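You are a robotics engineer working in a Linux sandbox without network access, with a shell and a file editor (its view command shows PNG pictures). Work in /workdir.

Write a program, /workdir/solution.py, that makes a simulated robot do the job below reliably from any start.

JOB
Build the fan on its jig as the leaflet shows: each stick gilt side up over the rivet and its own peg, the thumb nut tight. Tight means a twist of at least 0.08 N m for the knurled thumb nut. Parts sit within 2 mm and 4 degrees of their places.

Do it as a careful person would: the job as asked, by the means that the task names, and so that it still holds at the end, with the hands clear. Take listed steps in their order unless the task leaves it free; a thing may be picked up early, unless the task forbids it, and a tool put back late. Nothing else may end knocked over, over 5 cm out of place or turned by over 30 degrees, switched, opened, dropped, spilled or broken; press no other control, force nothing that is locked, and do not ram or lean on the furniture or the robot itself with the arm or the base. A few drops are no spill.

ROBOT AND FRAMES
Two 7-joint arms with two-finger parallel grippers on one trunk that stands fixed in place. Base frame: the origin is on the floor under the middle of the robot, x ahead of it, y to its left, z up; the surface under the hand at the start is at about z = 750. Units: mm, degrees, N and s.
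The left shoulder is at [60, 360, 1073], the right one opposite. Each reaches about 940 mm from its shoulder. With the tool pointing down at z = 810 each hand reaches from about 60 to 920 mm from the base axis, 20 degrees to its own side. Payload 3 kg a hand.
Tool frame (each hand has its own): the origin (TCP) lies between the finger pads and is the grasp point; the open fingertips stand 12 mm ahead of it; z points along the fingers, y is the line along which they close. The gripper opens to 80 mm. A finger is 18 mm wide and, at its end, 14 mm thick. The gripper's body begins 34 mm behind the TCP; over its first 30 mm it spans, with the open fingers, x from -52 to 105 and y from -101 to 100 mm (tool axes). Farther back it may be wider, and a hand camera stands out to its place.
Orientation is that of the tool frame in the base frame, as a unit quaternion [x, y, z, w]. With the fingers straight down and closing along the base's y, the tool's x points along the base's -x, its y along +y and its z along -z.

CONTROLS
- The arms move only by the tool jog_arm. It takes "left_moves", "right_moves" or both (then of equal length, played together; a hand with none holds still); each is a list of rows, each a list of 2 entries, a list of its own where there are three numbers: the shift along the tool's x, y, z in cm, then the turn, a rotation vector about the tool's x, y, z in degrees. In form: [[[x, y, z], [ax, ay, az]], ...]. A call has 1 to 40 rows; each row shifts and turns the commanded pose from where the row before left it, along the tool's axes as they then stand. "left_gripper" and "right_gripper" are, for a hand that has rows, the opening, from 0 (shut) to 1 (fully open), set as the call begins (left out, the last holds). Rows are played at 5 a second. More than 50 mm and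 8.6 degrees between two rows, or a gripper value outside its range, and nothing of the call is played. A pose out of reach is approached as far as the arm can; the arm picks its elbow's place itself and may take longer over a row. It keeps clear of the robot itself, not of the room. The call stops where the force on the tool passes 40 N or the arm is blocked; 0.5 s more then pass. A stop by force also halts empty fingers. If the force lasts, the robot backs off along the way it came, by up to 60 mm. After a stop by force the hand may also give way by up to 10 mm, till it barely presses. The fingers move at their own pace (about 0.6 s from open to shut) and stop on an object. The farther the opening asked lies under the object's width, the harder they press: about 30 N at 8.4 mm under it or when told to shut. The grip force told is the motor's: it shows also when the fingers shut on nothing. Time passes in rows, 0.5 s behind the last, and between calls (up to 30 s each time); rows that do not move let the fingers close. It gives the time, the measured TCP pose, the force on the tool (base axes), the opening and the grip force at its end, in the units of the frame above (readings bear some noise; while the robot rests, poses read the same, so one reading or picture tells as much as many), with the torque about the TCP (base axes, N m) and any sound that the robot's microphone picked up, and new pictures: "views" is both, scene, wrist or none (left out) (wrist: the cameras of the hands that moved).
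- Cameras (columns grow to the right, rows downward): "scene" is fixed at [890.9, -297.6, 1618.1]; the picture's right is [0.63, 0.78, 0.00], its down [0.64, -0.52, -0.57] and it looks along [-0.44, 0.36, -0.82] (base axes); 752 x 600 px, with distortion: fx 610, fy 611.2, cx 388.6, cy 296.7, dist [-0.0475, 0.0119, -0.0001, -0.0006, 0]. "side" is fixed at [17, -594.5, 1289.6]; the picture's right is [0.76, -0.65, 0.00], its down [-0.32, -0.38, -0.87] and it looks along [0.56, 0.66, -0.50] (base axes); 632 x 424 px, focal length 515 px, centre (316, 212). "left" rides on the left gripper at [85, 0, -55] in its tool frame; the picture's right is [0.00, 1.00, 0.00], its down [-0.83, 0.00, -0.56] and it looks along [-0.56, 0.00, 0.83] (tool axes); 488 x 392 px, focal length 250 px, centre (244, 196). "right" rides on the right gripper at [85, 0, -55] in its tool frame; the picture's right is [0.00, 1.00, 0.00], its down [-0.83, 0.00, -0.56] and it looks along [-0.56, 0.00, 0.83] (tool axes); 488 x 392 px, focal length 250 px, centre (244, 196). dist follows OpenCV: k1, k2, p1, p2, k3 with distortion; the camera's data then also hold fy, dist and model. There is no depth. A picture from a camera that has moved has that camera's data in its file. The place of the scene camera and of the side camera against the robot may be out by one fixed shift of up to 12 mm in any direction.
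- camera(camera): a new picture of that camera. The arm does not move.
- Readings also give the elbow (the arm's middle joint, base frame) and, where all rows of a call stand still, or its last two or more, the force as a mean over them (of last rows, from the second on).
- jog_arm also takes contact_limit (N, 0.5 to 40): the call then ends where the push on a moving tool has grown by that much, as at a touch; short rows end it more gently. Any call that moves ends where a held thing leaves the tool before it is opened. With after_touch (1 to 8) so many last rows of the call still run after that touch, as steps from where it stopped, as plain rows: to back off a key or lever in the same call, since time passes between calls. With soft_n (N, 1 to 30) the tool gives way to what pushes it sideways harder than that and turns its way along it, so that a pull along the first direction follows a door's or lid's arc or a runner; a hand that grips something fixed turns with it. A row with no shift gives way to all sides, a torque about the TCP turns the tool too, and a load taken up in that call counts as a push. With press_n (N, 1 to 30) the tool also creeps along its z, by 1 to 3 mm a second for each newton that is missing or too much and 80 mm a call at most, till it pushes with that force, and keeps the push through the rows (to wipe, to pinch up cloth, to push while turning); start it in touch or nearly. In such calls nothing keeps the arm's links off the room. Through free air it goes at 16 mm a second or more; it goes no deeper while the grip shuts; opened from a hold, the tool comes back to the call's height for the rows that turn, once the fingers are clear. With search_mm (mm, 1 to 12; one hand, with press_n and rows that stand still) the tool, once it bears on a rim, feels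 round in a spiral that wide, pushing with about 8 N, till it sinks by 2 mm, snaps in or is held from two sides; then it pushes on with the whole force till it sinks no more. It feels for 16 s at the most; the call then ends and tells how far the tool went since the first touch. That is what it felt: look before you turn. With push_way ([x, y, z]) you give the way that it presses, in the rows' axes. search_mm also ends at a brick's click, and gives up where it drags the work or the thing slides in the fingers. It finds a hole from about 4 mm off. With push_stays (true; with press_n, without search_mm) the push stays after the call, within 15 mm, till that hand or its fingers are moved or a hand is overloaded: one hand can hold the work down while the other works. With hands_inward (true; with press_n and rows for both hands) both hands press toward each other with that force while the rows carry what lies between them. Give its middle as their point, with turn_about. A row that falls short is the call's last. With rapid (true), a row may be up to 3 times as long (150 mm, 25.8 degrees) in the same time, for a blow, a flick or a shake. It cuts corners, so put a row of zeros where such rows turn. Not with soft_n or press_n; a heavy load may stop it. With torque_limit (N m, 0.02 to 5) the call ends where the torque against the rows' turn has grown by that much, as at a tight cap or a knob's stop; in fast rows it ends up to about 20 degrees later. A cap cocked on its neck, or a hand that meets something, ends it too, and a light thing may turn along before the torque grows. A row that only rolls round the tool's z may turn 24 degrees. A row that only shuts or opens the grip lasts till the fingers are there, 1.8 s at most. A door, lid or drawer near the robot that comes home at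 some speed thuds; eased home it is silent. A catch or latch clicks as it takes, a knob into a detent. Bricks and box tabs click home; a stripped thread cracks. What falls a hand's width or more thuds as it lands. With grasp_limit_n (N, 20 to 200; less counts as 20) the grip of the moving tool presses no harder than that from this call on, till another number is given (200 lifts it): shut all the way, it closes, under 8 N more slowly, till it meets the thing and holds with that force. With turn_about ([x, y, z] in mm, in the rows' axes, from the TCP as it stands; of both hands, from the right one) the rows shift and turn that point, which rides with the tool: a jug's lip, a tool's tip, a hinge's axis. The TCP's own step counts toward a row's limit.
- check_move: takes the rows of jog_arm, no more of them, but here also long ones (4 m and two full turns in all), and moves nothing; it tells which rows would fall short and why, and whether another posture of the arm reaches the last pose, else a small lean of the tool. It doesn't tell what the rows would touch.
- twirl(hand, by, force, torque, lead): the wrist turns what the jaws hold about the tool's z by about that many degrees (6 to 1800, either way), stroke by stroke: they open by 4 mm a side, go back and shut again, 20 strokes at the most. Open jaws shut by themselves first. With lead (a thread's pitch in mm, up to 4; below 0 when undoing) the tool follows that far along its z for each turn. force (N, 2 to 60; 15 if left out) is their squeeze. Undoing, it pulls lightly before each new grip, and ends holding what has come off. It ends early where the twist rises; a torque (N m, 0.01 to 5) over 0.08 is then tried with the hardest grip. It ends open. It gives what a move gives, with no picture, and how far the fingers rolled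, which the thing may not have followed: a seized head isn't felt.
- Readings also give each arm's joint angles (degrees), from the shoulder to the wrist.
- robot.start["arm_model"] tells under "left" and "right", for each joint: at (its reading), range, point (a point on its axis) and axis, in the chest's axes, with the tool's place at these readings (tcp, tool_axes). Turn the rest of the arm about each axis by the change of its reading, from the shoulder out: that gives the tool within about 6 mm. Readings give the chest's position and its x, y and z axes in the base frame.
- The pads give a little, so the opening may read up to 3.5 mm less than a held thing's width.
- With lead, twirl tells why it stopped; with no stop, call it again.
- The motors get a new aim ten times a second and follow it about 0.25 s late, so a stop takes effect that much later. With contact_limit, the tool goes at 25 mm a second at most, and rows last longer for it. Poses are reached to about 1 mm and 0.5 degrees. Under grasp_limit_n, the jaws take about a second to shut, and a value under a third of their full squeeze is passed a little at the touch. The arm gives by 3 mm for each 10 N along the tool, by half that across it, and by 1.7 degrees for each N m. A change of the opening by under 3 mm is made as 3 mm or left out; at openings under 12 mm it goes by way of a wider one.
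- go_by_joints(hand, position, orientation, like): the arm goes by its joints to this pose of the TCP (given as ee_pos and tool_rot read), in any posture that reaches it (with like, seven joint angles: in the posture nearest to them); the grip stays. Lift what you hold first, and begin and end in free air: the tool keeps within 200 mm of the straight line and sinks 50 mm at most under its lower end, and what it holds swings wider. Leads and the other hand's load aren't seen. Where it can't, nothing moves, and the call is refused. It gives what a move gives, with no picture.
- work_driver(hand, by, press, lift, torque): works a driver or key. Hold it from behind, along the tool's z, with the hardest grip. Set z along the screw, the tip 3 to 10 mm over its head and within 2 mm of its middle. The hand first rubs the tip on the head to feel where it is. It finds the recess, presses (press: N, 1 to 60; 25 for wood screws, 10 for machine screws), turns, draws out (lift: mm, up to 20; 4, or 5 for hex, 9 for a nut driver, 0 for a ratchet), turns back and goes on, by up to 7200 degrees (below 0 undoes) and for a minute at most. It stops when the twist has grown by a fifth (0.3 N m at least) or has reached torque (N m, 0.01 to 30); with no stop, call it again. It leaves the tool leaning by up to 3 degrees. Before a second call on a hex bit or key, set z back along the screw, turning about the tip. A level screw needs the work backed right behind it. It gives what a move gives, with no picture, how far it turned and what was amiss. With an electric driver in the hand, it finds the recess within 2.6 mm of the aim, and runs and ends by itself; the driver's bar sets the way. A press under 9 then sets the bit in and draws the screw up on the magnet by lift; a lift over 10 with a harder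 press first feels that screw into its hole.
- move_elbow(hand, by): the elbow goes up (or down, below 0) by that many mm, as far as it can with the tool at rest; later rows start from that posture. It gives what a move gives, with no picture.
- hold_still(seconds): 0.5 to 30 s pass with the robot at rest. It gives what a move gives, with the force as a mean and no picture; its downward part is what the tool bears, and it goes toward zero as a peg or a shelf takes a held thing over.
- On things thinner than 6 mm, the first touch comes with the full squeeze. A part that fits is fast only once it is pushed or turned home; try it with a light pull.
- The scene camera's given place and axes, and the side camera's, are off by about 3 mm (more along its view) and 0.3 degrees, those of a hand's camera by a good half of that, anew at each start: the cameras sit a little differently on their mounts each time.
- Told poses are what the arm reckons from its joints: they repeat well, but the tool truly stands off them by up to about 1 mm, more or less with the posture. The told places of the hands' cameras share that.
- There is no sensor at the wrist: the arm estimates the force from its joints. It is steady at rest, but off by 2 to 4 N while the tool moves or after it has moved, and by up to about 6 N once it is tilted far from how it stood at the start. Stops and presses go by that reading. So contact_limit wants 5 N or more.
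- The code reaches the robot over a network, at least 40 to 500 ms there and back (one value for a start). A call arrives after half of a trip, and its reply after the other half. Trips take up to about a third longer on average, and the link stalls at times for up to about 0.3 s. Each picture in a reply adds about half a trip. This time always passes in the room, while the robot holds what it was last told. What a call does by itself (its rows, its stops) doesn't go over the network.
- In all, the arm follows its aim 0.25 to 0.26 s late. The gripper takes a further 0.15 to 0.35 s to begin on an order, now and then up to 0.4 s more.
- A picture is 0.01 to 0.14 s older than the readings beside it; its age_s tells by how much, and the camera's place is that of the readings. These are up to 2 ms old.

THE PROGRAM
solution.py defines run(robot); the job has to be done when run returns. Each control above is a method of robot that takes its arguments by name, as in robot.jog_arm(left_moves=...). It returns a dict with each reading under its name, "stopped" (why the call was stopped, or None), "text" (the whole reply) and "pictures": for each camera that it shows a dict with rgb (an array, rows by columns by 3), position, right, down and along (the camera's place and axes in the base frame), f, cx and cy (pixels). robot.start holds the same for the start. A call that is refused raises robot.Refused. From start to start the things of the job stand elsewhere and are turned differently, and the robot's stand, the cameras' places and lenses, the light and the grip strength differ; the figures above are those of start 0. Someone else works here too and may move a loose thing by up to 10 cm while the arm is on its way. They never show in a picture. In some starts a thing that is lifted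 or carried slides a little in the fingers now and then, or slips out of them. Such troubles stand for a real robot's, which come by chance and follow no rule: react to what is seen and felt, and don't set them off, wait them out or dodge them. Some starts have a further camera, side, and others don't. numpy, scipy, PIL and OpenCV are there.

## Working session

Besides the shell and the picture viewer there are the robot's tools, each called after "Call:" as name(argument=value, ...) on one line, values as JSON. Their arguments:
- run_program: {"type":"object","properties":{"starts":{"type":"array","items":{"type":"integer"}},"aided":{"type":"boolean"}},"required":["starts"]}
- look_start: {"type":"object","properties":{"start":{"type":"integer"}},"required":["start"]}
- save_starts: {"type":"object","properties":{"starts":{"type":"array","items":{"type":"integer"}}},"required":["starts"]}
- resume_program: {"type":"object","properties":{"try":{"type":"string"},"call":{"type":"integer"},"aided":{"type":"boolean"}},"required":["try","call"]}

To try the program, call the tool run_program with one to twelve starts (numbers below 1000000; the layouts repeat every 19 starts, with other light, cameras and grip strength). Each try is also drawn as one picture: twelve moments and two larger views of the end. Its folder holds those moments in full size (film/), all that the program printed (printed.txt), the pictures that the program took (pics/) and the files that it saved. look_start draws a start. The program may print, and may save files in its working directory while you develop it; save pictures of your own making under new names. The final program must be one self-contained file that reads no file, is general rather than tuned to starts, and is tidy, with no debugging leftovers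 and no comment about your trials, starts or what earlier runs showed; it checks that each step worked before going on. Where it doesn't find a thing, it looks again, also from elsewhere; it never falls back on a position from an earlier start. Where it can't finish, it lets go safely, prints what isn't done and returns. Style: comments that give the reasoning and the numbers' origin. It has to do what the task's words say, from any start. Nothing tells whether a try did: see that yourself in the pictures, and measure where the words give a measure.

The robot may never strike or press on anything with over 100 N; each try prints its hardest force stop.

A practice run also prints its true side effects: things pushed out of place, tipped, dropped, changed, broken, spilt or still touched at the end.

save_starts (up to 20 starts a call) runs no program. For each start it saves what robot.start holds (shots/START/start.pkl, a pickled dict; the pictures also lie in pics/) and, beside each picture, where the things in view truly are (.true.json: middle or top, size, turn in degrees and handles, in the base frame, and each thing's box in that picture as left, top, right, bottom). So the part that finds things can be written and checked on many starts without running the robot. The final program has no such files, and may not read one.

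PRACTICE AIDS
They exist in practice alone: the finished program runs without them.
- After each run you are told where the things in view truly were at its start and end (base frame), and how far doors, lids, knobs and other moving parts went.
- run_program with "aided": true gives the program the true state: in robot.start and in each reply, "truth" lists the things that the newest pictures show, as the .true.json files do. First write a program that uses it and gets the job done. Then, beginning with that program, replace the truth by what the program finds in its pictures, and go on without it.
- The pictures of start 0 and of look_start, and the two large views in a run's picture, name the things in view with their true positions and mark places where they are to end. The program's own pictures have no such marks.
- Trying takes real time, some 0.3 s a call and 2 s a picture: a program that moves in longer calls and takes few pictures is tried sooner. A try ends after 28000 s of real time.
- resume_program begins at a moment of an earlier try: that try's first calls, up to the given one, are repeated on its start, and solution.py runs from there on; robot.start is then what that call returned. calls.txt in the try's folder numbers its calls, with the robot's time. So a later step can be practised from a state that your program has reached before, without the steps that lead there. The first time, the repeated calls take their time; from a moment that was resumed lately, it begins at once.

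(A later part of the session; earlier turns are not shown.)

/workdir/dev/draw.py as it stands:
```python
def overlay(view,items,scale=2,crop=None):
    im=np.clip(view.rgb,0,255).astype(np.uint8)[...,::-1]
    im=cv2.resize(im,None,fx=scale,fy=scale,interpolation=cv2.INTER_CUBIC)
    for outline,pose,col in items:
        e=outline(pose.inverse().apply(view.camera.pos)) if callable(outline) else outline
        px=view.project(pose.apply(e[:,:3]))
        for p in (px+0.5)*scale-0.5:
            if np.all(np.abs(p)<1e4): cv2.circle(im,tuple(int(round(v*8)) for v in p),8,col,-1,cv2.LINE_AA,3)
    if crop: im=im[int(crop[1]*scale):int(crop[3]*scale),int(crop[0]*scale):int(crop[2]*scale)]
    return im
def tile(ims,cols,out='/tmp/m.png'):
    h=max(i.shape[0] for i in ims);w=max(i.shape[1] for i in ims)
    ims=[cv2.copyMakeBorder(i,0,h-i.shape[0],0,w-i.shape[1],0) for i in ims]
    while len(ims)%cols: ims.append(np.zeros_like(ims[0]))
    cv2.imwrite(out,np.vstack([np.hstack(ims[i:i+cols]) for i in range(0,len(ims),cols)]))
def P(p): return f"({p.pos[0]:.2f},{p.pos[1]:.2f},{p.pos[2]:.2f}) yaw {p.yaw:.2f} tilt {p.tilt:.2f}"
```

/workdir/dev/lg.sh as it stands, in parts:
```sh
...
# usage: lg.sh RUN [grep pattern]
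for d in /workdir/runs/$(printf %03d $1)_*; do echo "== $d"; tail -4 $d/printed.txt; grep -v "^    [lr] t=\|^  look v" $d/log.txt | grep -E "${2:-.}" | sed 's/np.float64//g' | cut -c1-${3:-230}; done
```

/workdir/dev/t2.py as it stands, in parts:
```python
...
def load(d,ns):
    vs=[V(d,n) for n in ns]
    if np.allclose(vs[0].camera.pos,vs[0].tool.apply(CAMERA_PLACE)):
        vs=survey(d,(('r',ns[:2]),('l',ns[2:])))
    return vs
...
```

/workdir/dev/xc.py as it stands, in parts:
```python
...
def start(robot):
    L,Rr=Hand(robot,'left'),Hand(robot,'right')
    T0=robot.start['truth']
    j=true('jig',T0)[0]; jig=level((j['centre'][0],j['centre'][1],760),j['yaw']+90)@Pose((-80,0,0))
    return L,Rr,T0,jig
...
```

```bash
cd /workdir; grep -n "look v\|SURVEY\|  stick \(orange\|purple\|guard\|teal\)" runs/038_start59/log.txt | sed 's/np.float64//g' | cut -c1-170 | sed -n 1,90p; cat dev/t3.py; cat dev/t2.py; cat dev/util.py
```

```text
5:  look v001
8:  look v002
11:  look v003
14:  look v004
17:  look v005
20:  look v006
24:  stick teal (437.46,264.36,771.07) yaw 90.27 tilt 2.76 -> (436.75,264.78,772.86) yaw 90.03 tilt 1.98 0.98 0.98 4
26:  stick purple (567.17,263.33,770.00) yaw 90.43 tilt 0.90 -> (566.80,264.76,772.12) yaw 90.00 tilt 2.13 0.99 0.98 4
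27:  stick guard (471.42,-165.11,766.89) yaw -89.27 tilt 2.93 -> (471.98,-166.22,771.78) yaw -89.74 tilt 2.09 0.93 0.98 2
28:  stick orange (502.23,264.02,768.83) yaw 90.37 tilt 0.92 -> (501.81,264.75,772.44) yaw 90.05 tilt 0.35 0.99 0.89 4
29:  stick guard (372.33,263.47,772.42) yaw 90.18 tilt 7.94 -> (371.74,264.67,773.25) yaw 89.95 tilt 3.55 0.85 0.91 4
33:  look v007
37:SURVEY (466.82,49.35,758.91) yaw 0.04 tilt 0.01 (411.74,49.59,760.12) yaw 0.01 tilt 0.09 [('red', 772, 0), ('yellow', 772, 0), ('green', 772, 2), ('teal', 773, 2), ('b
41:  look v008
44:  look v009
61:  look v010
65:  look v011
73:  look v012
104:  look v013
107:  look v014
110:  look v015
113:  look v016
116:  look v017
119:  look v018
123:  stick teal (447.87,270.72,754.55) yaw 92.11 tilt 6.74 -> (437.96,265.30,771.62) yaw 89.71 tilt 2.35 0.97 0.96 4
125:  stick purple (584.45,267.55,761.09) yaw 94.95 tilt 6.58 -> (572.05,265.45,769.08) yaw 90.82 tilt 1.88 0.95 0.97 4
126:  stick guard (370.39,262.08,776.79) yaw 89.53 tilt 4.31 -> (372.96,265.45,771.15) yaw 89.88 tilt 1.36 0.94 0.96 4
127:  stick orange (482.59,302.69,786.74) yaw 66.68 tilt 55.21 -> (452.33,506.95,839.74) yaw -71.54 tilt 25.58 0.59 0.87 4
128:  stick guard (471.47,-165.24,770.98) yaw -89.40 tilt 3.76 -> (471.88,-166.20,771.65) yaw -89.73 tilt 1.88 0.94 0.98 2
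141:  look v019
145:SURVEY (471.80,49.01,759.26) yaw -0.83 tilt 0.03 (411.31,48.34,759.86) yaw 0.19 tilt 0.06 [('red', 772, 1), ('yellow', 771, 0), ('green', 772, 2), ('teal', 772, 2), (
152:  look v020
155:  look v021
162:  look v022
178:  look v023
189:  look v024
196:  look v025
202:  look v026
203:  stick guard (372.96,265.45,771.15) yaw 89.88 tilt 1.36 -> (372.68,264.37,772.27) yaw 89.84 tilt 0.43 0.97 0.94 1
216:  look v027
226:  look v028
234:  look v029
242:  look v030
266:  look v031
269:  look v032
272:  look v033
275:  look v034
278:  look v035
281:  look v036
285:  stick teal (438.36,263.78,771.96) yaw 90.92 tilt 1.86 -> (436.94,264.53,772.67) yaw 90.09 tilt 1.58 0.97 0.97 4
287:  stick purple (566.51,263.59,769.79) yaw 89.90 tilt 0.58 -> (566.99,264.57,771.87) yaw 90.07 tilt 2.26 0.99 0.99 4
288:  stick orange (502.49,264.77,765.90) yaw 90.65 tilt 1.92 -> (501.98,264.56,772.09) yaw 90.12 tilt 0.43 0.99 0.88 4
289:  stick guard (471.18,-165.32,767.87) yaw -89.39 tilt 2.59 -> (471.75,-166.07,771.79) yaw -89.73 tilt 2.75 0.93 0.98 4
290:SURVEY (466.80,49.28,758.75) yaw 0.01 tilt 0.01 (411.83,49.49,760.46) yaw 0.04 tilt 0.16 [('red', 777, 3), ('yellow', 772, 0), ('green', 772, 2), ('teal', 773, 2), ('
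304:  look v037
308:  look v038
315:  look v039
328:  look v040
339:  look v041
352:  look v042
362:  look v043
370:  look v044
399:  look v045
402:  look v046
405:  look v047
408:  look v048
411:  look v049
414:  look v050
417:  stick teal (434.85,263.71,770.88) yaw 89.01 tilt 2.52 -> (437.92,265.35,771.71) yaw 89.68 tilt 2.15 0.97 0.96 4
419:  stick purple (577.60,265.50,764.73) yaw 93.00 tilt 5.57 -> (571.62,265.33,769.43) yaw 90.68 tilt 1.65 0.97 0.94 4
420:  stick guard (472.14,-165.56,772.24) yaw -89.88 tilt 2.56 -> (471.88,-166.20,771.91) yaw -89.77 tilt 1.98 0.93 0.98 2
421:SURVEY (468.13,49.25,758.93) yaw -0.27 tilt 0.02 (412.07,50.34,760.36) yaw -0.50 tilt 0.12 [('yellow', 772, 0), ('green', 772, 2), ('teal', 772, 2), ('blue', 773, 2),
429:  look v051
432:  look v052
435:  look v053
438:  look v054
441:  look v055
444:  look v056
447:  stick teal (444.23,268.14,758.96) yaw 91.41 tilt 5.46 -> (437.88,265.15,771.69) yaw 89.70 tilt 1.84 0.96 0.96 4
449:  stick purple (575.21,265.31,765.74) yaw 92.25 tilt 4.75 -> (571.50,265.28,769.39) yaw 90.64 tilt 1.69 0.98 0.96 4
450:  stick orange (545.29,340.44,733.36) yaw 175.65 tilt 53.36 -> (552.45,337.55,727.25) yaw 167.26 tilt 53.92 0.56 0.87 4
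451:  stick guard (471.89,-165.11,774.18) yaw -89.77 tilt 1.19 -> (472.09,-166.10,772.38) yaw -89.76 tilt 0.73 0.93 0.98 2
452:SURVEY (467.17,49.24,758.92) yaw -0.11 tilt 0.03 (412.10,50.33,760.41) yaw -0.57 tilt 0.18 [('yellow', 773, 2), ('green', 772, 3), ('teal', 772, 2), ('blue', 772, 2),
480:  look v057
483:  look v058
486:  look v059
489:  look v060
492:  look v061
495:  look v062
498:  stick teal (439.20,265.52,765.86) yaw 90.31 tilt 2.50 -> (437.77,265.15,771.87) yaw 89.68 tilt 1.82 0.98 0.96 4
sys_argv=__import__('sys').argv
exec(open('/workdir/dev/t2.py').read().split("if __name__")[0])
d='runs/'+sys_argv[1]; k=int(sys_argv[2]); ns,laid=surveys(d)[k]; vs=load(d,ns)
pal={"guard":(40,70,120),"red":(0,0,255),"orange":(0,140,255),"yellow":(0,255,255),"green":(0,200,0),"teal":(200,200,0),"blue":(255,0,0),"purple":(200,0,160),"shank":(140,170,220),"rail":(90,90,90),"gilt":(255,255,255)}
ims=[]
for v in [vs[i] for i in map(int,sys_argv[3:])]:
    im=np.zeros(v.rgb.shape,np.uint8)
    for n,c in pal.items(): im[coloured(v,n)]=c
    ims+=[overlay(v,[],1.5),cv2.resize(im,None,fx=1.5,fy=1.5,interpolation=cv2.INTER_NEAREST)]
tile(ims,2)
exec(open('/workdir/dev/util.py').read())
import re,time
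def surveys(d):
    """numbers of the six views before each SURVEY line, count laid"""
    looks=[];out=[];laid=0
    for l in open(d+'/log.txt'):
        m=re.match(r'    [lr] t=\S+ \[\s*\S+\s+\S+\s+(\S+)\s*\]',l)
        if m: z=float(m[1].rstrip(']'))
        m=re.match(r'  look v(\d+)',l)
        if m and z>980: looks.append(int(m[1]))
        m=re.match(r'LAID (\d).* ([\d.]+)$',l)
        if m and float(m[2])>0.7: laid=int(m[1])+1
        if l.startswith('SURVEY'): out.append((looks[-6:],laid))
    return out
def load(d,ns):
    vs=[V(d,n) for n in ns]
    if np.allclose(vs[0].camera.pos,vs[0].tool.apply(CAMERA_PLACE)):
        vs=survey(d,(('r',ns[:2]),('l',ns[2:])))
    return vs
def check(d,ns,laid,verbose=False):
    global LOG
    LOG=[]
    vs=load(d,ns); t0=time.time()
    board=find_board(vs); places=[stick_place(i) for i in range(laid)]
    jig=find_jig(vs,board,places)
    st=find_sticks(vs,board,[jig@p for p in places]); dt=time.time()-t0
    bad=[]
    for c,p in st:
        mid=p.apply((81.5,0,-1)); ts=truths(vs,c)
        if not ts: continue
        t=min(ts,key=lambda t:np.linalg.norm(np.array(t['centre'])-mid))
        e=mid-t['centre']
        if verbose or np.abs(e).max()>3 or abs(wrap(p.yaw-t['yaw']))>2 or abs(p.tilt-t['tilt'])>4 or t['tilt']>3: bad.append(f"{c} err {e} yaw {p.yaw:.0f}/{t['yaw']} tilt {p.tilt:.0f}/{t['tilt']} "+' '.join(str(l[-3:]) for l in LOG if l[1]==c))
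    miss=list((collections.Counter(ORDER[laid:])-collections.Counter(c for c,_ in st)).elements())
    print(d[-12:],ns[0],laid,f'{dt:.0f}s','min',[min([l[k] for l in LOG] or [0]) for k in (-3,-2)],'MISS' if miss else '',miss or '',[l for l in LOG if l[1] in miss] or '',*['\n      '+b for b in bad],flush=True)
    return vs,st
LOG=[]
def log(*a): LOG.append([float(x) if isinstance(x,np.floating) else x for x in a])
if __name__=='__main__':
    for pat in sys.argv[1:]:
        for d in sorted(glob.glob('/workdir/runs/'+pat)):
            if os.path.exists(d+'/log.txt'):
                for ns,laid in surveys(d):
                    if len(ns)==6:
                        try: check(d,ns,laid)
                        except Exception as e: print(d,ns,'EXC',repr(e))
import pickle,glob,sys,os
import numpy as np
np.set_printoptions(suppress=True,linewidth=170,precision=2)
src=''.join(open(f).read() for f in sorted(glob.glob(''+os.environ.get("SRC","/workdir/src")+'/*.py')))
exec(compile(src,'src','exec'),globals())
def old(f,mount=CAMERA_PLACE):
    d=pickle.load(open(f,'rb'));return View(d['pic'],d['p'],mount,d['w'])
exec(open('/workdir/dev/draw.py').read(),globals())
def V(d,n,mount=None):
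    f=f'{d}/v{n:03d}'; x=pickle.load(open(f+'.pkl','rb')); pic=dict(x['pic']); pic['rgb']=cv2.imread(f+'.png')[...,::-1]
    v=View(pic,x['p'],x['m'] if mount is None else mount,x['w']); v.truth=x['truth']; v.side=x['side']; v.n=n; return v
def R(n): return sorted(glob.glob(f'/workdir/runs/{n:03d}_*'))
def survey(d,ns=(('r',(1,2)),('l',(3,4,5,6)))):
    out=[]
    for side,k in ns:
        m=camera_mount([V(d,n) for n in k])
        out+=[V(d,n,m if m is not None else CAMERA_PLACE) for n in k]
    return out
def truths(vs,name):
    o={}
    for v in vs:
        for t in v.truth or []:
            if name in t['name']: o[(t['name'],tuple(t['centre']))]=t
    return list(o.values())
```

```bash
cd /workdir; python3 dev/t3.py 038_start59 3 2 5
```

```text
Traceback (most recent call last):
  File "/workdir/dev/t3.py", line 8, in <module>
    for n,c in pal.items(): im[coloured(v,n)]=c
                               ~~~~~~~~^^^^^
  File "src", line 599, in coloured
KeyError: 'shank'
```

View /tmp/m.png

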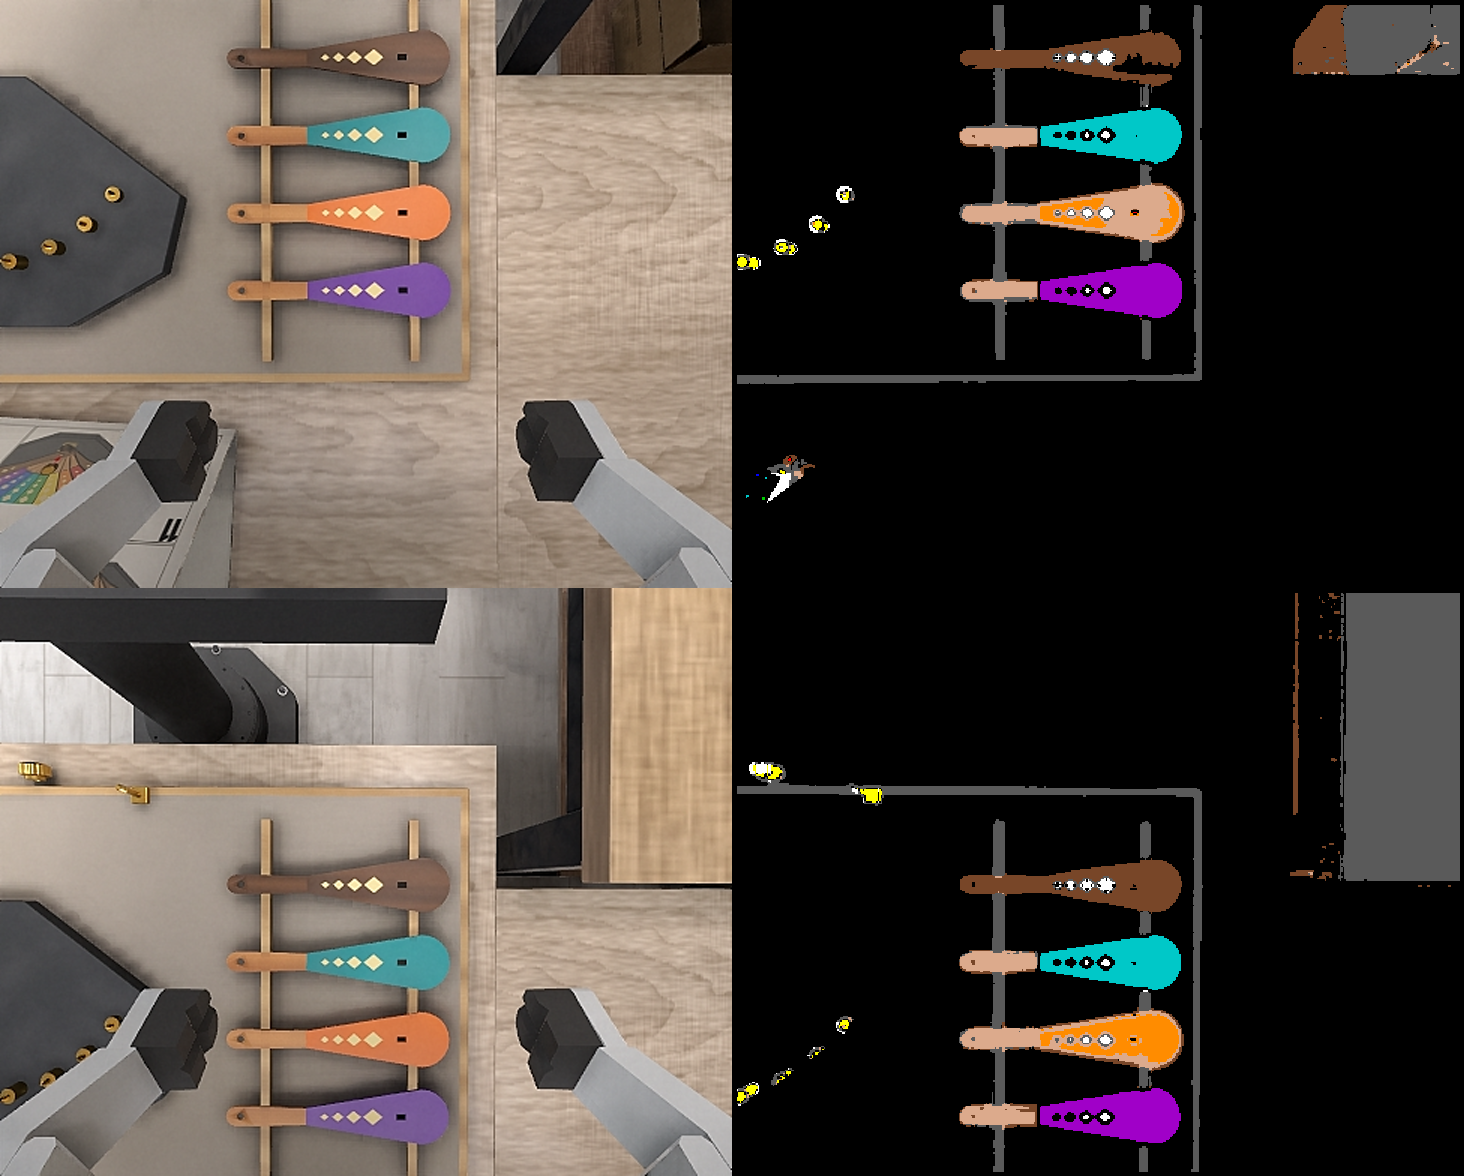

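```bash
cd /workdir; sed -i 's/"shank":(140,170,220),//' dev/t3.py; python3 dev/t3.py 038_start59 3 2 5; sed -n 100,121p runs/038_start59/log.txt | cut -c1-200;  sed -n 396,416p runs/038_start59/log.txt | cut -c1-200
```

```text
    l t=149.1 [395.2 268.1 876.3] h 23.0 sw [-0.65 -0.92] w 32.3 gf 0.1 f [ 0.7  0.3 -0.7] q [ -14   15   34  134  164  -33 -125] 
    l t=150.6 [397.  268.9 877.6] h 22.4 sw [-0.67 -1.04] w 32.3 gf 0.1 f [ 1.1  1.3 -0.8] q [ -14   15   34  134  164  -33 -126] 
    r t=152.9 [ 660.1 -249.   997.7] h 0.1 sw [ 0.04 33.94] w 80.0 gf 0.0 f [ 1.5 -0.3  0.9] q [  6  38   4  71   3 104  10] 
    r t=154.3 [ 659.7 -249.2  997.3] h 0.1 sw [ 0.04 33.94] w 80.0 gf 0.1 f [ 0.9 -0.4  0.9] q [  6  38   4  71   3 104  10] 
  look v013
    r t=156.8 [ 458.9 -250.5  997.5] h 0.0 sw [ 0.   34.19] w 80.0 gf 0.1 f [-0.3 -1.3  0.8] q [  6   3   6 124   6  86  10] 
    r t=158.2 [ 459.1 -250.5  997.5] h 0.0 sw [ 0.   34.19] w 80.0 gf 0.0 f [-0.3 -1.3  0.7] q [  6   3   6 124   6  86  10] 
  look v014
    l t=160.2 [398.  270.6 877.9] h 22.4 sw [-1.12 -0.95] w 79.4 gf 0.0 f [ 0.4  0.1 -0.1] q [ -15   15   34  134  165  -33 -126] 
    l t=161.7 [398.  270.6 877.9] h 22.4 sw [-1.12 -0.95] w 79.4 gf 0.1 f [ 0.4  0.  -0.1] q [ -15   15   34  134  165  -33 -126] 
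  look v015
    l t=163.1 [399.9 269.  877.8] h 22.4 sw [-1.12 -0.95] w 79.4 gf 0.1 f [ 0.5  0.1 -0.7] q [ -15   16   34  134  164  -33 -126] 
    l t=164.4 [399.8 269.1 877.9] h 22.4 sw [-1.12 -0.95] w 79.4 gf 0.0 f [ 0.4  0.  -0.8] q [ -15   16   34  134  164  -33 -126] 
  look v016
    l t=165.7 [399.9 267.  877.8] h 21.8 sw [-1.12 -0.95] w 79.4 gf 0.1 f [0.2 0.7 0. ] q [ -14   16   34  134  164  -33 -126] 
    l t=167.1 [400.  267.  877.8] h 21.9 sw [-1.12 -0.95] w 79.4 gf 0.1 f [ 0.1  0.7 -0.1] q [ -14   16   34  134  164  -33 -126] 
  look v017
    l t=168.4 [399.3 268.3 877.9] h 21.9 sw [-1.61 -1.09] w 79.4 gf 0.0 f [0.6 0.5 0.4] q [ -15   15   35  134  165  -32 -127] 
    l t=169.7 [399.4 268.2 877.8] h 21.9 sw [-1.61 -1.09] w 79.4 gf 0.1 f [0.3 0.3 0.2] q [ -15   15   35  134  165  -32 -127] 
  look v018
  stick red (536.51,-164.88,764.62) yaw -89.52 tilt 3.19 -> (537.07,-166.07,771.53) yaw -89.75 tilt 0.50 1.0 0.99 2
  stick yellow (342.14,-163.18,768.45) yaw -88.54 tilt 5.16 -> (342.04,-166.46,771.43) yaw -89.80 tilt 0.42 1.0 0.98 1
    r t=530.6 [ 539.5 -371.1 1050.6] h 0.0 sw [-0.23  0.11] w 26.4 gf 0.0 f [-0.3 -0.4  0.2] q [ -3 -10   2 133   0  57  -1] 
    r t=532.9 [ 659.6 -250.2  997.6] h -0.1 sw [ 0.2  34.08] w 80.0 gf 0.2 f [0.6 0.5 0.2] q [  4  39   6  71   2 104  10] 
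    r t=534.2 [ 659.5 -250.4  997.7] h -0.1 sw [ 0.2  34.08] w 80.0 gf 0.2 f [0.5 0.5 0.3] q [  4  39   6  71   2 104  10] 
  look v045
    r t=536.8 [ 459.4 -249.3  996.8] h -0.1 sw [ 0.2 34.3] w 80.0 gf 0.2 f [ 0.1 -1.7 -0.2] q [  4   3   8 124   7  86  10] 
    r t=538.1 [ 459.6 -249.3  996.8] h -0.1 sw [ 0.2 34.3] w 80.0 gf 0.0 f [ 0.1 -1.7 -0.4] q [  4   3   8 124   7  86  10] 
  look v046
    l t=540.1 [399.2 271.5 878. ] h 22.1 sw [-0.96 -1.33] w 79.6 gf 0.1 f [ 0.8  0.7 -0.2] q [ -15   15   34  134  164  -33 -126] 
    l t=541.4 [399.2 271.4 878. ] h 22.1 sw [-0.96 -1.33] w 79.6 gf 0.2 f [ 0.5  0.9 -0.1] q [ -15   15   34  134  164  -33 -126] 
  look v047
    l t=542.8 [400.5 269.1 878.3] h 21.7 sw [-1.2 -1.4] w 79.6 gf 0.0 f [ 0.4  0.9 -0.1] q [ -15   15   34  134  164  -33 -126] 
    l t=544.1 [400.3 269.5 878.2] h 21.7 sw [-1.2 -1.4] w 79.6 gf 0.1 f [ 0.3  1.3 -0.3] q [ -15   15   34  134  164  -33 -126] 
  look v048
    l t=545.5 [400.1 267.7 878.1] h 21.7 sw [-1.2 -1.4] w 79.6 gf 0.0 f [ 0.4  0.6 -0.1] q [ -14   15   34  134  164  -33 -126] 
    l t=546.8 [400.1 267.8 878.2] h 21.7 sw [-1.2 -1.4] w 79.6 gf 0.0 f [0.3 0.5 0.2] q [ -14   15   34  134  164  -33 -126] 
  look v049
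    l t=548.1 [401.3 269.3 878.2] h 21.3 sw [-1.49 -1.12] w 79.6 gf 0.0 f [0.5 1.1 0.3] q [ -16   16   35  134  164  -33 -127] 
    l t=549.5 [401.1 269.4 878. ] h 21.3 sw [-1.49 -1.12] w 79.6 gf 0.1 f [0.7 0.8 0.6] q [ -16   16   35  134  164  -33 -127] 
  look v050
  stick yellow (337.20,-164.37,755.28) yaw -85.61 tilt 13.51 -> (342.07,-166.28,771.53) yaw -89.77 tilt 0.40 1.0 0.98 1
  stick green (603.87,-164.72,767.46) yaw -90.73 tilt 3.05 -> (602.08,-165.76,772.04) yaw -89.77 tilt 2.34 0.99 0.98 2
```

View /tmp/m.png

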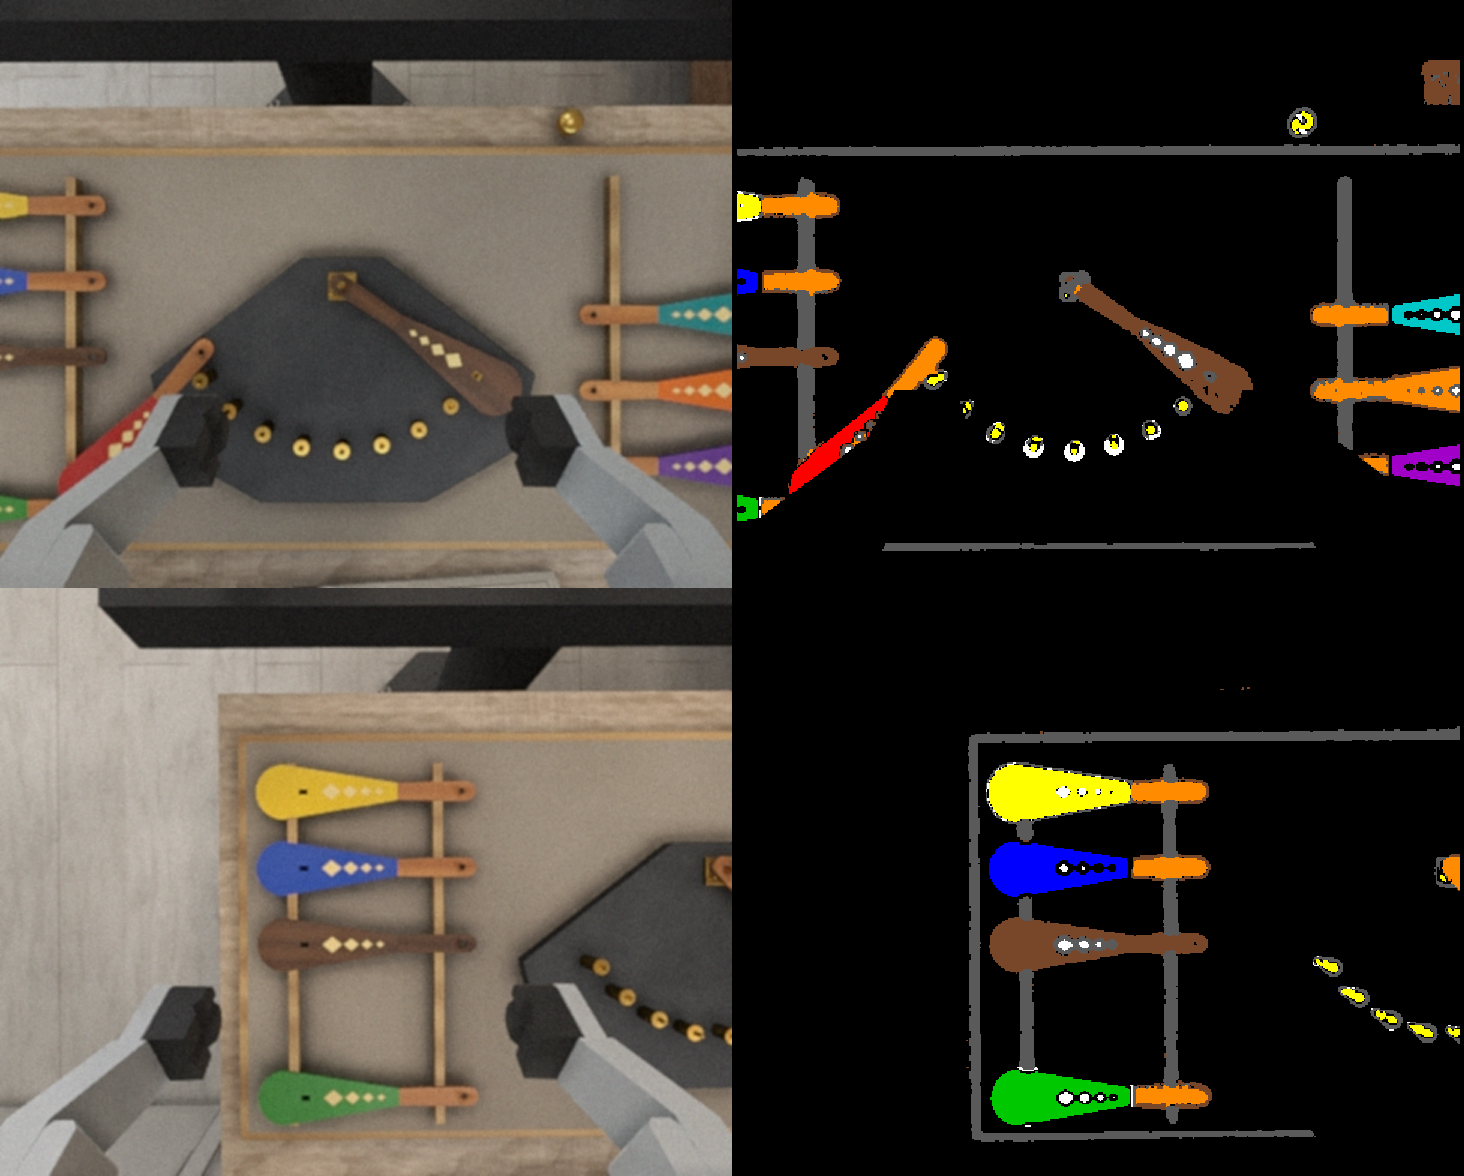

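```bash
cd /workdir; grep -n "^    l t=\|TROUBLE\|UNTWIST\|check" runs/038_start59/log.txt | cut -c1-260 | sed 's/gf [0-9.]* f \[[^]]*\]//' | sed -n 1,110p
```

```text
1:    l t=0.0 [ 514.5  218.8 1074.3] h 0.1 sw [ 0.11 -0.  ] w 80.0  q [ 11 -12   6 132   2  60  16] 
9:    l t=10.2 [659.8 420.  996.3] h -0.1 sw [-0.04 34.08] w 80.0  q [ -2  37  -4  73  -1 103  -6] 
10:    l t=11.5 [659.7 420.  996.3] h -0.1 sw [-0.15 34.19] w 80.0  q [ -2  37  -4  73  -1 104  -6] 
12:    l t=14.7 [659.4  99.6 996. ] h -0.1 sw [-0.04 34.08] w 80.0  q [ 17  50   5  53   8 110  22] 
13:    l t=16.0 [659.3  99.7 996.1] h -0.1 sw [-0.15 34.08] w 80.0  q [ 17  50   5  53   8 110  22] 
15:    l t=18.6 [459.8  99.8 997.8] h 0.1 sw [ 0.39 34.55] w 80.0  q [ 19  11   8 114  13  86  23] 
16:    l t=20.0 [460.   99.7 997.7] h 0.1 sw [ 0.39 34.55] w 80.0  q [ 19  11   8 114  13  86  23] 
18:    l t=23.1 [457.6 419.4 996.3] h 0.1 sw [ 0.04 34.08] w 80.0  q [  1   1  -8 126  -4  86  -5] 
19:    l t=24.5 [457.7 419.3 996.4] h 0.1 sw [ 0.04 34.08] w 80.0  q [  1   1  -8 126  -4  86  -5] 
31:    l t=43.8 [411.9  49.2 855.2] h -89.8 sw [ 0.08 -0.24] w 32.3  q [ 23  11  18 144  -7  26 -44] 
32:    l t=45.1 [411.9  49.2 855.2] h -89.8 sw [ 0.08 -0.24] w 32.3  q [ 23  11  18 144  -7  26 -44] 
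38:    l t=50.6 [ 540.5  468.8 1049.9] h -0.1 sw [0.11 0.11] w 32.3  q [ -6  -8  -7 131  -1  57 -12] 
49:    check 0 left hand would fall short: row 6, 7 (row 6: joint 4 at its end (1 is at the shoulder); short by 19.0 mm and 0.0 degrees; another posture of the arm reaches the last pose)
50:    check 0 left hand would fall short: row 5, 6 (row 5: joint 4 at its end (1 is at the shoulder); short by 19.0 mm and 0.0 degrees; another posture of the arm reaches the last pose)
51:    check 0 left hand would fall short: row 7, 8 (row 7: joint 4 at its end (1 is at the shoulder); short by 18.0 mm and 0.0 degrees; another posture of the arm reaches the last pose)
52:    check 0 left hand would fall short: row 5, 6 (row 5: joint 4 at its end (1 is at the shoulder); short by 19.0 mm and 0.0 degrees; another posture of the arm reaches the last pose)
53:    check 0 left hand would fall short: row 8, 9 (row 8: joint 4 at its end (1 is at the shoulder); short by 19.0 mm and 0.0 degrees; another posture of the arm reaches the last pose)
54:    check 0 left hand would fall short: row 5, 6 (row 5: joint 4 at its end (1 is at the shoulder); short by 19.0 mm and 0.0 degrees; another posture of the arm reaches the last pose)
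55:    check 0 left hand would fall short: row 9, 10 (row 9: joint 4 at its end (1 is at the shoulder); short by 19.0 mm and 0.0 degrees; another posture of the arm reaches the last pose)
56:    check 0 left hand would fall short: row 5, 6 (row 5: joint 4 at its end (1 is at the shoulder); short by 19.0 mm and 0.0 degrees; another posture of the arm reaches the last pose)
57:    check -1 left hand would fall short: row 10, 11 (row 10: joint 4, 7 at its end (1 is at the shoulder); short by 38.0 mm and 0.0 degrees; another posture of the arm reaches the last pose)
58:    check 0 left hand would fall short: row 6 (row 6: the arm would meet the robot's body; short by 8.0 mm and 0.0 degrees; no clear posture reaches the last pose from here; it does with the tool turned by [-4.0, 14.0, -5.0] degrees about the base axes)
59:    l t=83.8 [263.3 255.  812.5] h -44.8 sw [ -0.22 -20.03] w 32.3  q [   9   -4   27  171  149    9 -157] 
60:    l t=85.1 [263.5 254.9 812.7] h -44.8 sw [ -0.22 -20.03] w 32.3  q [   9   -4   27  171  149    9 -157] 
62:    check 0 left hand would fall short: row 6, 7 (row 6: joint 4 at its end (1 is at the shoulder); short by 61.0 mm and 0.0 degrees; another posture of the arm reaches the last pose)
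63:    l t=91.8 [269.  248.2 811.7] h 30.0 sw [-0.03 -0.11] w 32.3  q [-10  14  50 157 141 -17 -73] 
64:    l t=93.1 [269.1 248.2 811.8] h 29.9 sw [-0.03 -0.11] w 32.3  q [-10  14  50 157 141 -17 -73] 
69:    l t=96.6 [392.  265.8 872.9] h 23.4 sw [-0.32 -0.4 ] w 32.3  q [ -13   16   33  134  164  -33 -124] 
81:    l t=116.0 [393.8 266.6 874.9] h 23.0 sw [-0.16 -0.79] w 32.3  q [ -13   16   33  134  164  -33 -124] 
88:TROUBLE dev drop
90:    l t=125.8 [395.3 267.9 876.4] h 23.0 sw [-0.65 -0.92] w 32.3  q [ -14   15   34  134  164  -33 -125] 
96:UNTWIST right [-7.6, 10.4, 52.8, 154.8, -23.1, 20.5, -83.6]
100:    l t=149.1 [395.2 268.1 876.3] h 23.0 sw [-0.65 -0.92] w 32.3  q [ -14   15   34  134  164  -33 -125] 
101:    l t=150.6 [397.  268.9 877.6] h 22.4 sw [-0.67 -1.04] w 32.3  q [ -14   15   34  134  164  -33 -126] 
108:    l t=160.2 [398.  270.6 877.9] h 22.4 sw [-1.12 -0.95] w 79.4  q [ -15   15   34  134  165  -33 -126] 
109:    l t=161.7 [398.  270.6 877.9] h 22.4 sw [-1.12 -0.95] w 79.4  q [ -15   15   34  134  165  -33 -126] 
111:    l t=163.1 [399.9 269.  877.8] h 22.4 sw [-1.12 -0.95] w 79.4  q [ -15   16   34  134  164  -33 -126] 
112:    l t=164.4 [399.8 269.1 877.9] h 22.4 sw [-1.12 -0.95] w 79.4  q [ -15   16   34  134  164  -33 -126] 
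114:    l t=165.7 [399.9 267.  877.8] h 21.8 sw [-1.12 -0.95] w 79.4  q [ -14   16   34  134  164  -33 -126] 
115:    l t=167.1 [400.  267.  877.8] h 21.9 sw [-1.12 -0.95] w 79.4  q [ -14   16   34  134  164  -33 -126] 
117:    l t=168.4 [399.3 268.3 877.9] h 21.9 sw [-1.61 -1.09] w 79.4  q [ -15   15   35  134  165  -32 -127] 
118:    l t=169.7 [399.4 268.2 877.8] h 21.9 sw [-1.61 -1.09] w 79.4  q [ -15   15   35  134  165  -32 -127] 
130:    check 0 left hand would fall short: row 3, 4, 5, 6, 7, 8 (row 3: joint 5, 6 at its end (1 is at the shoulder); short by 21.0 mm and 11.0 degrees; another posture of the arm reaches the last pose)
131:    check 0 left hand would fall short: row 3, 4, 5, 6, 7 (row 3: joint 5, 6 at its end (1 is at the shoulder); short by 37.0 mm and 14.0 degrees; another posture of the arm reaches the last pose)
132:    check 0 left hand would fall short: row 3, 4, 5, 6, 7, 8, 9 (row 3: joint 5, 6 at its end (1 is at the shoulder); short by 11.0 mm and 7.0 degrees; another posture of the arm reaches the last pose)
133:    check 0 left hand would fall short: row 3, 4, 5, 6 (row 3: joint 5, 6 at its end (1 is at the shoulder); short by 74.0 mm and 18.0 degrees; another posture of the arm reaches the last pose)
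134:    check 0 left hand would fall short: row 3, 4, 5, 6, 7, 8, 9, 10 (row 3: joint 5, 6 at its end (1 is at the shoulder); short by 5.0 mm and 4.0 degrees; another posture of the arm reaches the last pose)
135:    check 0 left hand would fall short: row 3, 4, 5, 6 (row 3: joint 5, 6 at its end (1 is at the shoulder); short by 74.0 mm and 8.0 degrees; another posture of the arm reaches the last pose)
136:    check -1 left hand would fall short: row 3, 4, 5, 6, 7, 8, 9, 10, 11 (row 3: joint 5, 6 at its end (1 is at the shoulder); short by 5.0 mm and 4.0 degrees; another posture of the arm reaches the last pose)
137:    check 0 left hand would fall short: row 3, 4, 5, 6 (row 3: joint 5, 6 at its end (1 is at the shoulder); short by 74.0 mm and 3.0 degrees; another posture of the arm reaches the last pose)
138:    check -1 left hand would fall short: row 4, 5, 6, 7, 8, 9, 10, 11, 12 (row 4: joint 5, 6 at its end (1 is at the shoulder); short by 28.0 mm and 29.0 degrees; another posture of the arm reaches the last pose)
139:    l t=193.7 [411.1  56.9 853.8] h -90.1 sw [ -0.07 -19.95] w 32.5  q [ -18   43   66  122  133  -32 -194] 
140:    l t=195.0 [411.2  56.8 853.9] h -90.1 sw [  0.01 -19.87] w 32.5  q [ -18   43   66  122  133  -32 -194] 
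146:UNTWIST left [-17.8, 43.4, 65.8, 122.1, 132.7, -31.8, -194.1]
147:    l t=197.4 [435.4  97.9 921.5] h -67.3 sw [  0.41 -15.76] w 32.5  q [ -12   23   50  120  164  -33 -201] 
148:    l t=203.7 [ 514.5  219.  1074.7] h 0.0 sw [ 0.   -0.23] w 32.5  q [  9 -12   8 132   2  60  16] 
149:    l t=207.0 [ 539.   469.  1049.9] h 0.3 sw [0.23 0.23] w 32.5  q [ -4  -8  -9 131  -2  57 -11] 
194:    l t=278.2 [413.5  50.  854.4] h -165.1 sw [0.03 0.23] w 32.5  q [  27   11   13  143   -6   26 -120] 
195:    l t=279.5 [413.5  50.  854.5] h -165.1 sw [0.03 0.23] w 32.5  q [  27   11   13  143   -6   26 -120] 
200:    l t=289.2 [372.5 313.2 827.4] h 90.0 sw [0.08 0.08] w 32.5  q [ -1  -3  10 171   3  12  96] 
201:    l t=290.5 [372.4 313.2 827.4] h 89.8 sw [0.08 0.08] w 32.5  q [ -1  -3  10 171   3  12  96] 
208:    l t=293.3 [372.5 309.2 790.9] h 89.8 sw [0.16 0.  ] w 35.3  q [  2   7   5 169  -9   4 106] 
209:    l t=295.2 [373.1 308.8 779.3] h 89.8 sw [0.16 0.  ] w 35.3  q [  7  10   1 168  -4   2 102] 
211:    l t=297.8 [373.2 308.8 779.4] h 89.8 sw [0.16 0.  ] w 13.5  q [  7  10   1 168  -4   2 102] 
212:    l t=299.9 [373.2 308.8 779.4] h 89.8 sw [0.16 0.  ] w 13.5  q [  7  10   1 168  -4   2 102] 
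213:    l t=301.6 [373.  308.7 789.8] h 89.8 sw [0.16 0.  ] w 13.5  q [  6   8   2 169  -4   4 102] 
214:    l t=306.1 [446.2  99.5 823.4] h 56.3 sw [ 0.6  -0.58] w 13.5  q [ 21  15  12 143 -10  23  98] 
215:    l t=307.4 [446.2  99.5 823.5] h 56.3 sw [ 0.6  -0.58] w 13.5  q [ 21  15  12 143 -10  23  98] 
220:    l t=309.2 [437.9  87.3 817.6] h 55.8 sw [ 0.04 -0.41] w 13.5  q [ 23  16  12 143 -10  21  99] 
221:    l t=310.8 [437.6  88.3 817.5] h 55.8 sw [ 0.04 -0.41] w 13.5  q [ 23  16  12 144 -10  21  99] 
222:    l t=312.3 [437.8  85.9 817.4] h 55.8 sw [ 0.04 -0.41] w 13.5  q [ 23  16  12 143 -10  21  99] 
223:    l t=314.4 [437.3  87.7 811.8] h 55.8 sw [ 0.04 -0.41] w 13.5  q [ 23  17  11 143 -11  20 100] 
224:    l t=319.2 [437.7  86.6 808.6] h 55.3 sw [ 0.38 -4.47] w 13.5  q [ 28  18   7 142 -18  22 107] 
225:    l t=320.5 [437.7  86.7 808.6] h 55.3 sw [ 0.38 -4.47] w 13.5  q [ 28  18   7 142 -18  22 107] 
229:    l t=322.3 [437.1  87.3 808.6] h 55.8 sw [ 0.36 -4.47] w 13.5  q [ 28  18   7 142 -18  22 107] 
230:    l t=324.9 [437.   87.  791.2] h 55.8 sw [ 0.24 -0.52] w 13.5  q [ 24  21  10 142 -13  18 102] 
231:    l t=327.4 [437.   87.1 791.1] h 55.8 sw [ 0.4  -0.47] w 26.4  q [ 24  21  10 142 -13  18 102] 
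232:    l t=329.4 [437.7  87.6 830.5] h 55.8 sw [ 0.4  -0.47] w 26.4  q [ 22  14  13 144  -9  23  98] 
233:    l t=330.7 [437.7  87.6 830.4] h 55.8 sw [ 0.4  -0.47] w 26.4  q [ 22  14  13 144  -9  23  98] 
239:    l t=335.4 [ 538.7  469.2 1050. ] h -0.1 sw [0.11 0.  ] w 26.4  q [  0  -8 -12 131  -2  57 -11] 
259:TROUBLE dev drop
263:    l t=369.1 [ 538.9  468.8 1050. ] h -0.1 sw [0.11 0.  ] w 26.4  q [  0  -8 -12 131  -2  57 -11] 
270:    l t=379.2 [659.9 390.6 997.1] h 0.1 sw [ 0.04 34.08] w 79.4  q [  3  37  -8  74   2 103  -4] 
271:    l t=380.6 [659.6 390.8 997.2] h 0.1 sw [ 0.04 34.08] w 79.4  q [  3  37  -8  74   2 103  -4] 
273:    l t=383.8 [659.7  69.6 997.8] h 0.2 sw [-0.04 34.3 ] w 79.4  q [ 20  55   2  43  11 114  24] 
274:    l t=385.1 [659.8  69.7 997.7] h 0.2 sw [-0.04 34.3 ] w 79.4  q [ 20  55   2  43  11 114  24] 
276:    l t=387.8 [459.1  70.7 996.9] h -0.1 sw [-0.15 34.3 ] w 79.4  q [ 25  13   5 111  15  86  25] 
277:    l t=389.1 [459.3  70.6 996.8] h -0.1 sw [-0.04 34.44] w 79.4  q [ 25  13   5 111  15  86  25] 
279:    l t=392.2 [460.  390.2 996.4] h -0.1 sw [-0.15 33.94] w 79.4  q [  7   1 -10 126  -2  86  -3] 
280:    l t=393.6 [460.1 389.8 996.4] h -0.1 sw [-0.15 33.94] w 79.4  q [  7   1 -10 126  -2  86  -3] 
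292:    check 0 left hand would fall short: row 7, 8 (row 7: joint 4 at its end (1 is at the shoulder); short by 19.0 mm and 0.0 degrees; another posture of the arm reaches the last pose)
293:    check 0 left hand would fall short: row 6, 7 (row 6: joint 4 at its end (1 is at the shoulder); short by 19.0 mm and 0.0 degrees; another posture of the arm reaches the last pose)
294:    check 0 left hand would fall short: row 8, 9 (row 8: joint 4 at its end (1 is at the shoulder); short by 19.0 mm and 0.0 degrees; another posture of the arm reaches the last pose)
295:    check 0 left hand would fall short: row 5, 6 (row 5: joint 4 at its end (1 is at the shoulder); short by 19.0 mm and 0.0 degrees; another posture of the arm reaches the last pose)
296:    check 0 left hand would fall short: row 9, 10 (row 9: joint 4 at its end (1 is at the shoulder); short by 19.0 mm and 0.0 degrees; another posture of the arm reaches the last pose)
297:    check 0 left hand would fall short: row 5, 6 (row 5: joint 4 at its end (1 is at the shoulder); short by 19.0 mm and 0.0 degrees; another posture of the arm reaches the last pose)
298:    check 0 left hand would fall short: row 10, 11 (row 10: joint 4 at its end (1 is at the shoulder); short by 19.0 mm and 0.0 degrees; another posture of the arm reaches the last pose)
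299:    check 0 left hand would fall short: row 6, 7 (row 6: joint 4 at its end (1 is at the shoulder); short by 19.0 mm and 0.0 degrees; another posture of the arm reaches the last pose)
300:    check -1 left hand would fall short: row 11, 12 (row 11: joint 4, 7 at its end (1 is at the shoulder); short by 39.0 mm and 0.0 degrees; another posture of the arm reaches the last pose)
301:    check 0 left hand would fall short: row 8 (row 8: the arm would meet the robot's body; short by 8.0 mm and 0.0 degrees; no clear posture reaches the last pose from here; it does with the tool turned by [-4.0, 14.0, -5.0] degrees about the base axes)
302:    l t=415.8 [262.2 254.9 812.2] h -44.9 sw [ -0.09 -19.98] w 31.7  q [  28   -3    7  171  152    8 -162] 
303:    l t=417.1 [262.4 254.8 812.3] h -44.9 sw [ -0.05 -20.09] w 31.7  q [  28   -3    7  171  152    8 -162] 
305:    check 0 left hand would fall short: row 6, 7 (row 6: joint 4 at its end (1 is at the shoulder); short by 64.0 mm and 0.0 degrees; another posture of the arm reaches the last pose)
306:    l t=424.4 [268.7 248.2 811.5] h 29.9 sw [0.25 0.05] w 31.7  q [ -9  14  49 157 141 -18 -74] 
307:    l t=425.7 [268.7 248.2 811.5] h 29.9 sw [0.25 0.05] w 31.7  q [ -9  14  49 157 141 -18 -74] 
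312:    l t=429.0 [390.6 265.4 870.7] h 23.8 sw [-0.21 -0.42] w 31.7  q [ -12   16   33  134  164  -32 -123] 
330:    l t=452.9 [392.5 266.4 872.6] h 23.4 sw [-0.21 -0.43] w 31.7  q [ -13   16   33  134  164  -33 -123] 
336:    l t=465.9 [393.3 266.7 873.5] h 23.4 sw [-0.21 -0.43] w 31.7  q [ -13   16   33  134  164  -33 -124] 
375:    check 0 left hand would fall short: row 4, 5, 6 (row 4: joint 5, 6 at its end (1 is at the shoulder); short by 28.0 mm and 14.0 degrees; another posture of the arm reaches the last pose)
376:    check 0 left hand would fall short: row 4, 5, 6 (row 4: joint 5, 6 at its end (1 is at the shoulder); short by 23.0 mm and 11.0 degrees; another posture of the arm reaches the last pose)
```

```bash
cd /workdir; python3 - <<'E'
import pickle,glob
f=sorted(glob.glob('shots/*/start.pkl'))[0]
s=pickle.load(open(f,'rb'))
for k,v in s['arm_model'].items():
    print(k,v)
E
grep -n "" runs/038_start59/calls.txt | sed -n 60,90p | cut -c1-300
```

```text
left {'at': [4.95, 3.12, 4.88, 117.07, -0.31, 59.77, 9.95], 'range': [[-164.0, 164.0], [-99.0, 99.0], [-164.0, 164.0], [6.0, 174.0], [-164.0, 164.0], [-33.0, 179.0], [-209.0, 119.0]], 'point': [[60.0, 360.0, 0.0], [60.0, 360.0, 0.0], [77.1, 358.5, 315.5], [158.3, 344.4, 311.1], [526.2, 280.1, 189.4], [526.2, 280.1, 189.4], [612.9, 264.9, 82.5]], 'axis': [[0.0, 0.0, -1.0], [0.0863, 0.9963, 0.0], [-0.0542, 0.0047, -0.9985], [0.1707, 0.9853, -0.0046], [-0.8514, 0.1499, 0.5026], [0.1734, 0.9849, 0.0001], [-0.001, 0.0001, 1.0]], 'slides': [False, False, False, False, False, False, False], 'tcp': [613.0, 264.9, -17.5], 'tool_axes': [[-1.0, 0.0006, -0.001], [0.0006, 1.0, -0.0001], [0.001, -0.0001, -1.0]]}
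right {'at': [9.63, -8.09, 5.87, 124.88, 0.92, 63.16, 15.04], 'range': [[-164.0, 164.0], [-99.0, 99.0], [-164.0, 164.0], [6.0, 174.0], [-164.0, 164.0], [-33.0, 179.0], [-209.0, 119.0]], 'point': [[60.0, -360.0, 0.0], [60.0, -360.0, 0.0], [16.2, -367.4, 312.9], [94.9, -345.5, 324.4], [461.4, -245.7, 224.7], [461.4, -245.7, 224.7], [546.4, -222.9, 117.7]], 'axis': [[0.0, 0.0, 1.0], [-0.1673, 0.9859, 0.0], [-0.1387, -0.0235, 0.9901], [-0.2663, 0.9638, -0.0144], [0.8619, 0.2314, -0.4513], [-0.2593, 0.9658, 0.0], [0.0002, 0.0, -1.0]], 'slides': [False, False, False, False, False, False, False], 'tcp': [546.5, -222.9, 17.7], 'tool_axes': [[-1.0, 0.0002, -0.0002], [0.0002, 1.0, 0.0], [0.0002, 0.0, -1.0]]}
60:60 118.8 s jog_arm
61:61 120.3 s jog_arm
62:62 122.5 s jog_arm
63:63 123.6 s jog_arm
64:64 125.8 s jog_arm
65:65 126.2 s check_move
66:66 126.6 s check_move
67:67 130.5 s jog_arm
68:68 132.4 s jog_arm
69:69 134.9 s jog_arm
70:70 136.8 s jog_arm
71:71 142.8 s jog_arm
72:72 145.2 s go_by_joints
73:73 147.9 s jog_arm
74:74 149.1 s jog_arm
75:75 150.6 s jog_arm
76:76 152.9 s jog_arm
77:77 154.3 s jog_arm
78:78 156.8 s jog_arm
79:79 158.2 s jog_arm
80:80 160.2 s jog_arm
81:81 161.7 s jog_arm
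82:82 163.1 s jog_arm
83:83 164.4 s jog_arm
84:84 165.7 s jog_arm
85:85 167.1 s jog_arm
86:86 168.4 s jog_arm
87:87 169.7 s jog_arm
88:88 183.1 s jog_arm
89:89 183.5 s check_move
90:90 183.9 s check_move
```

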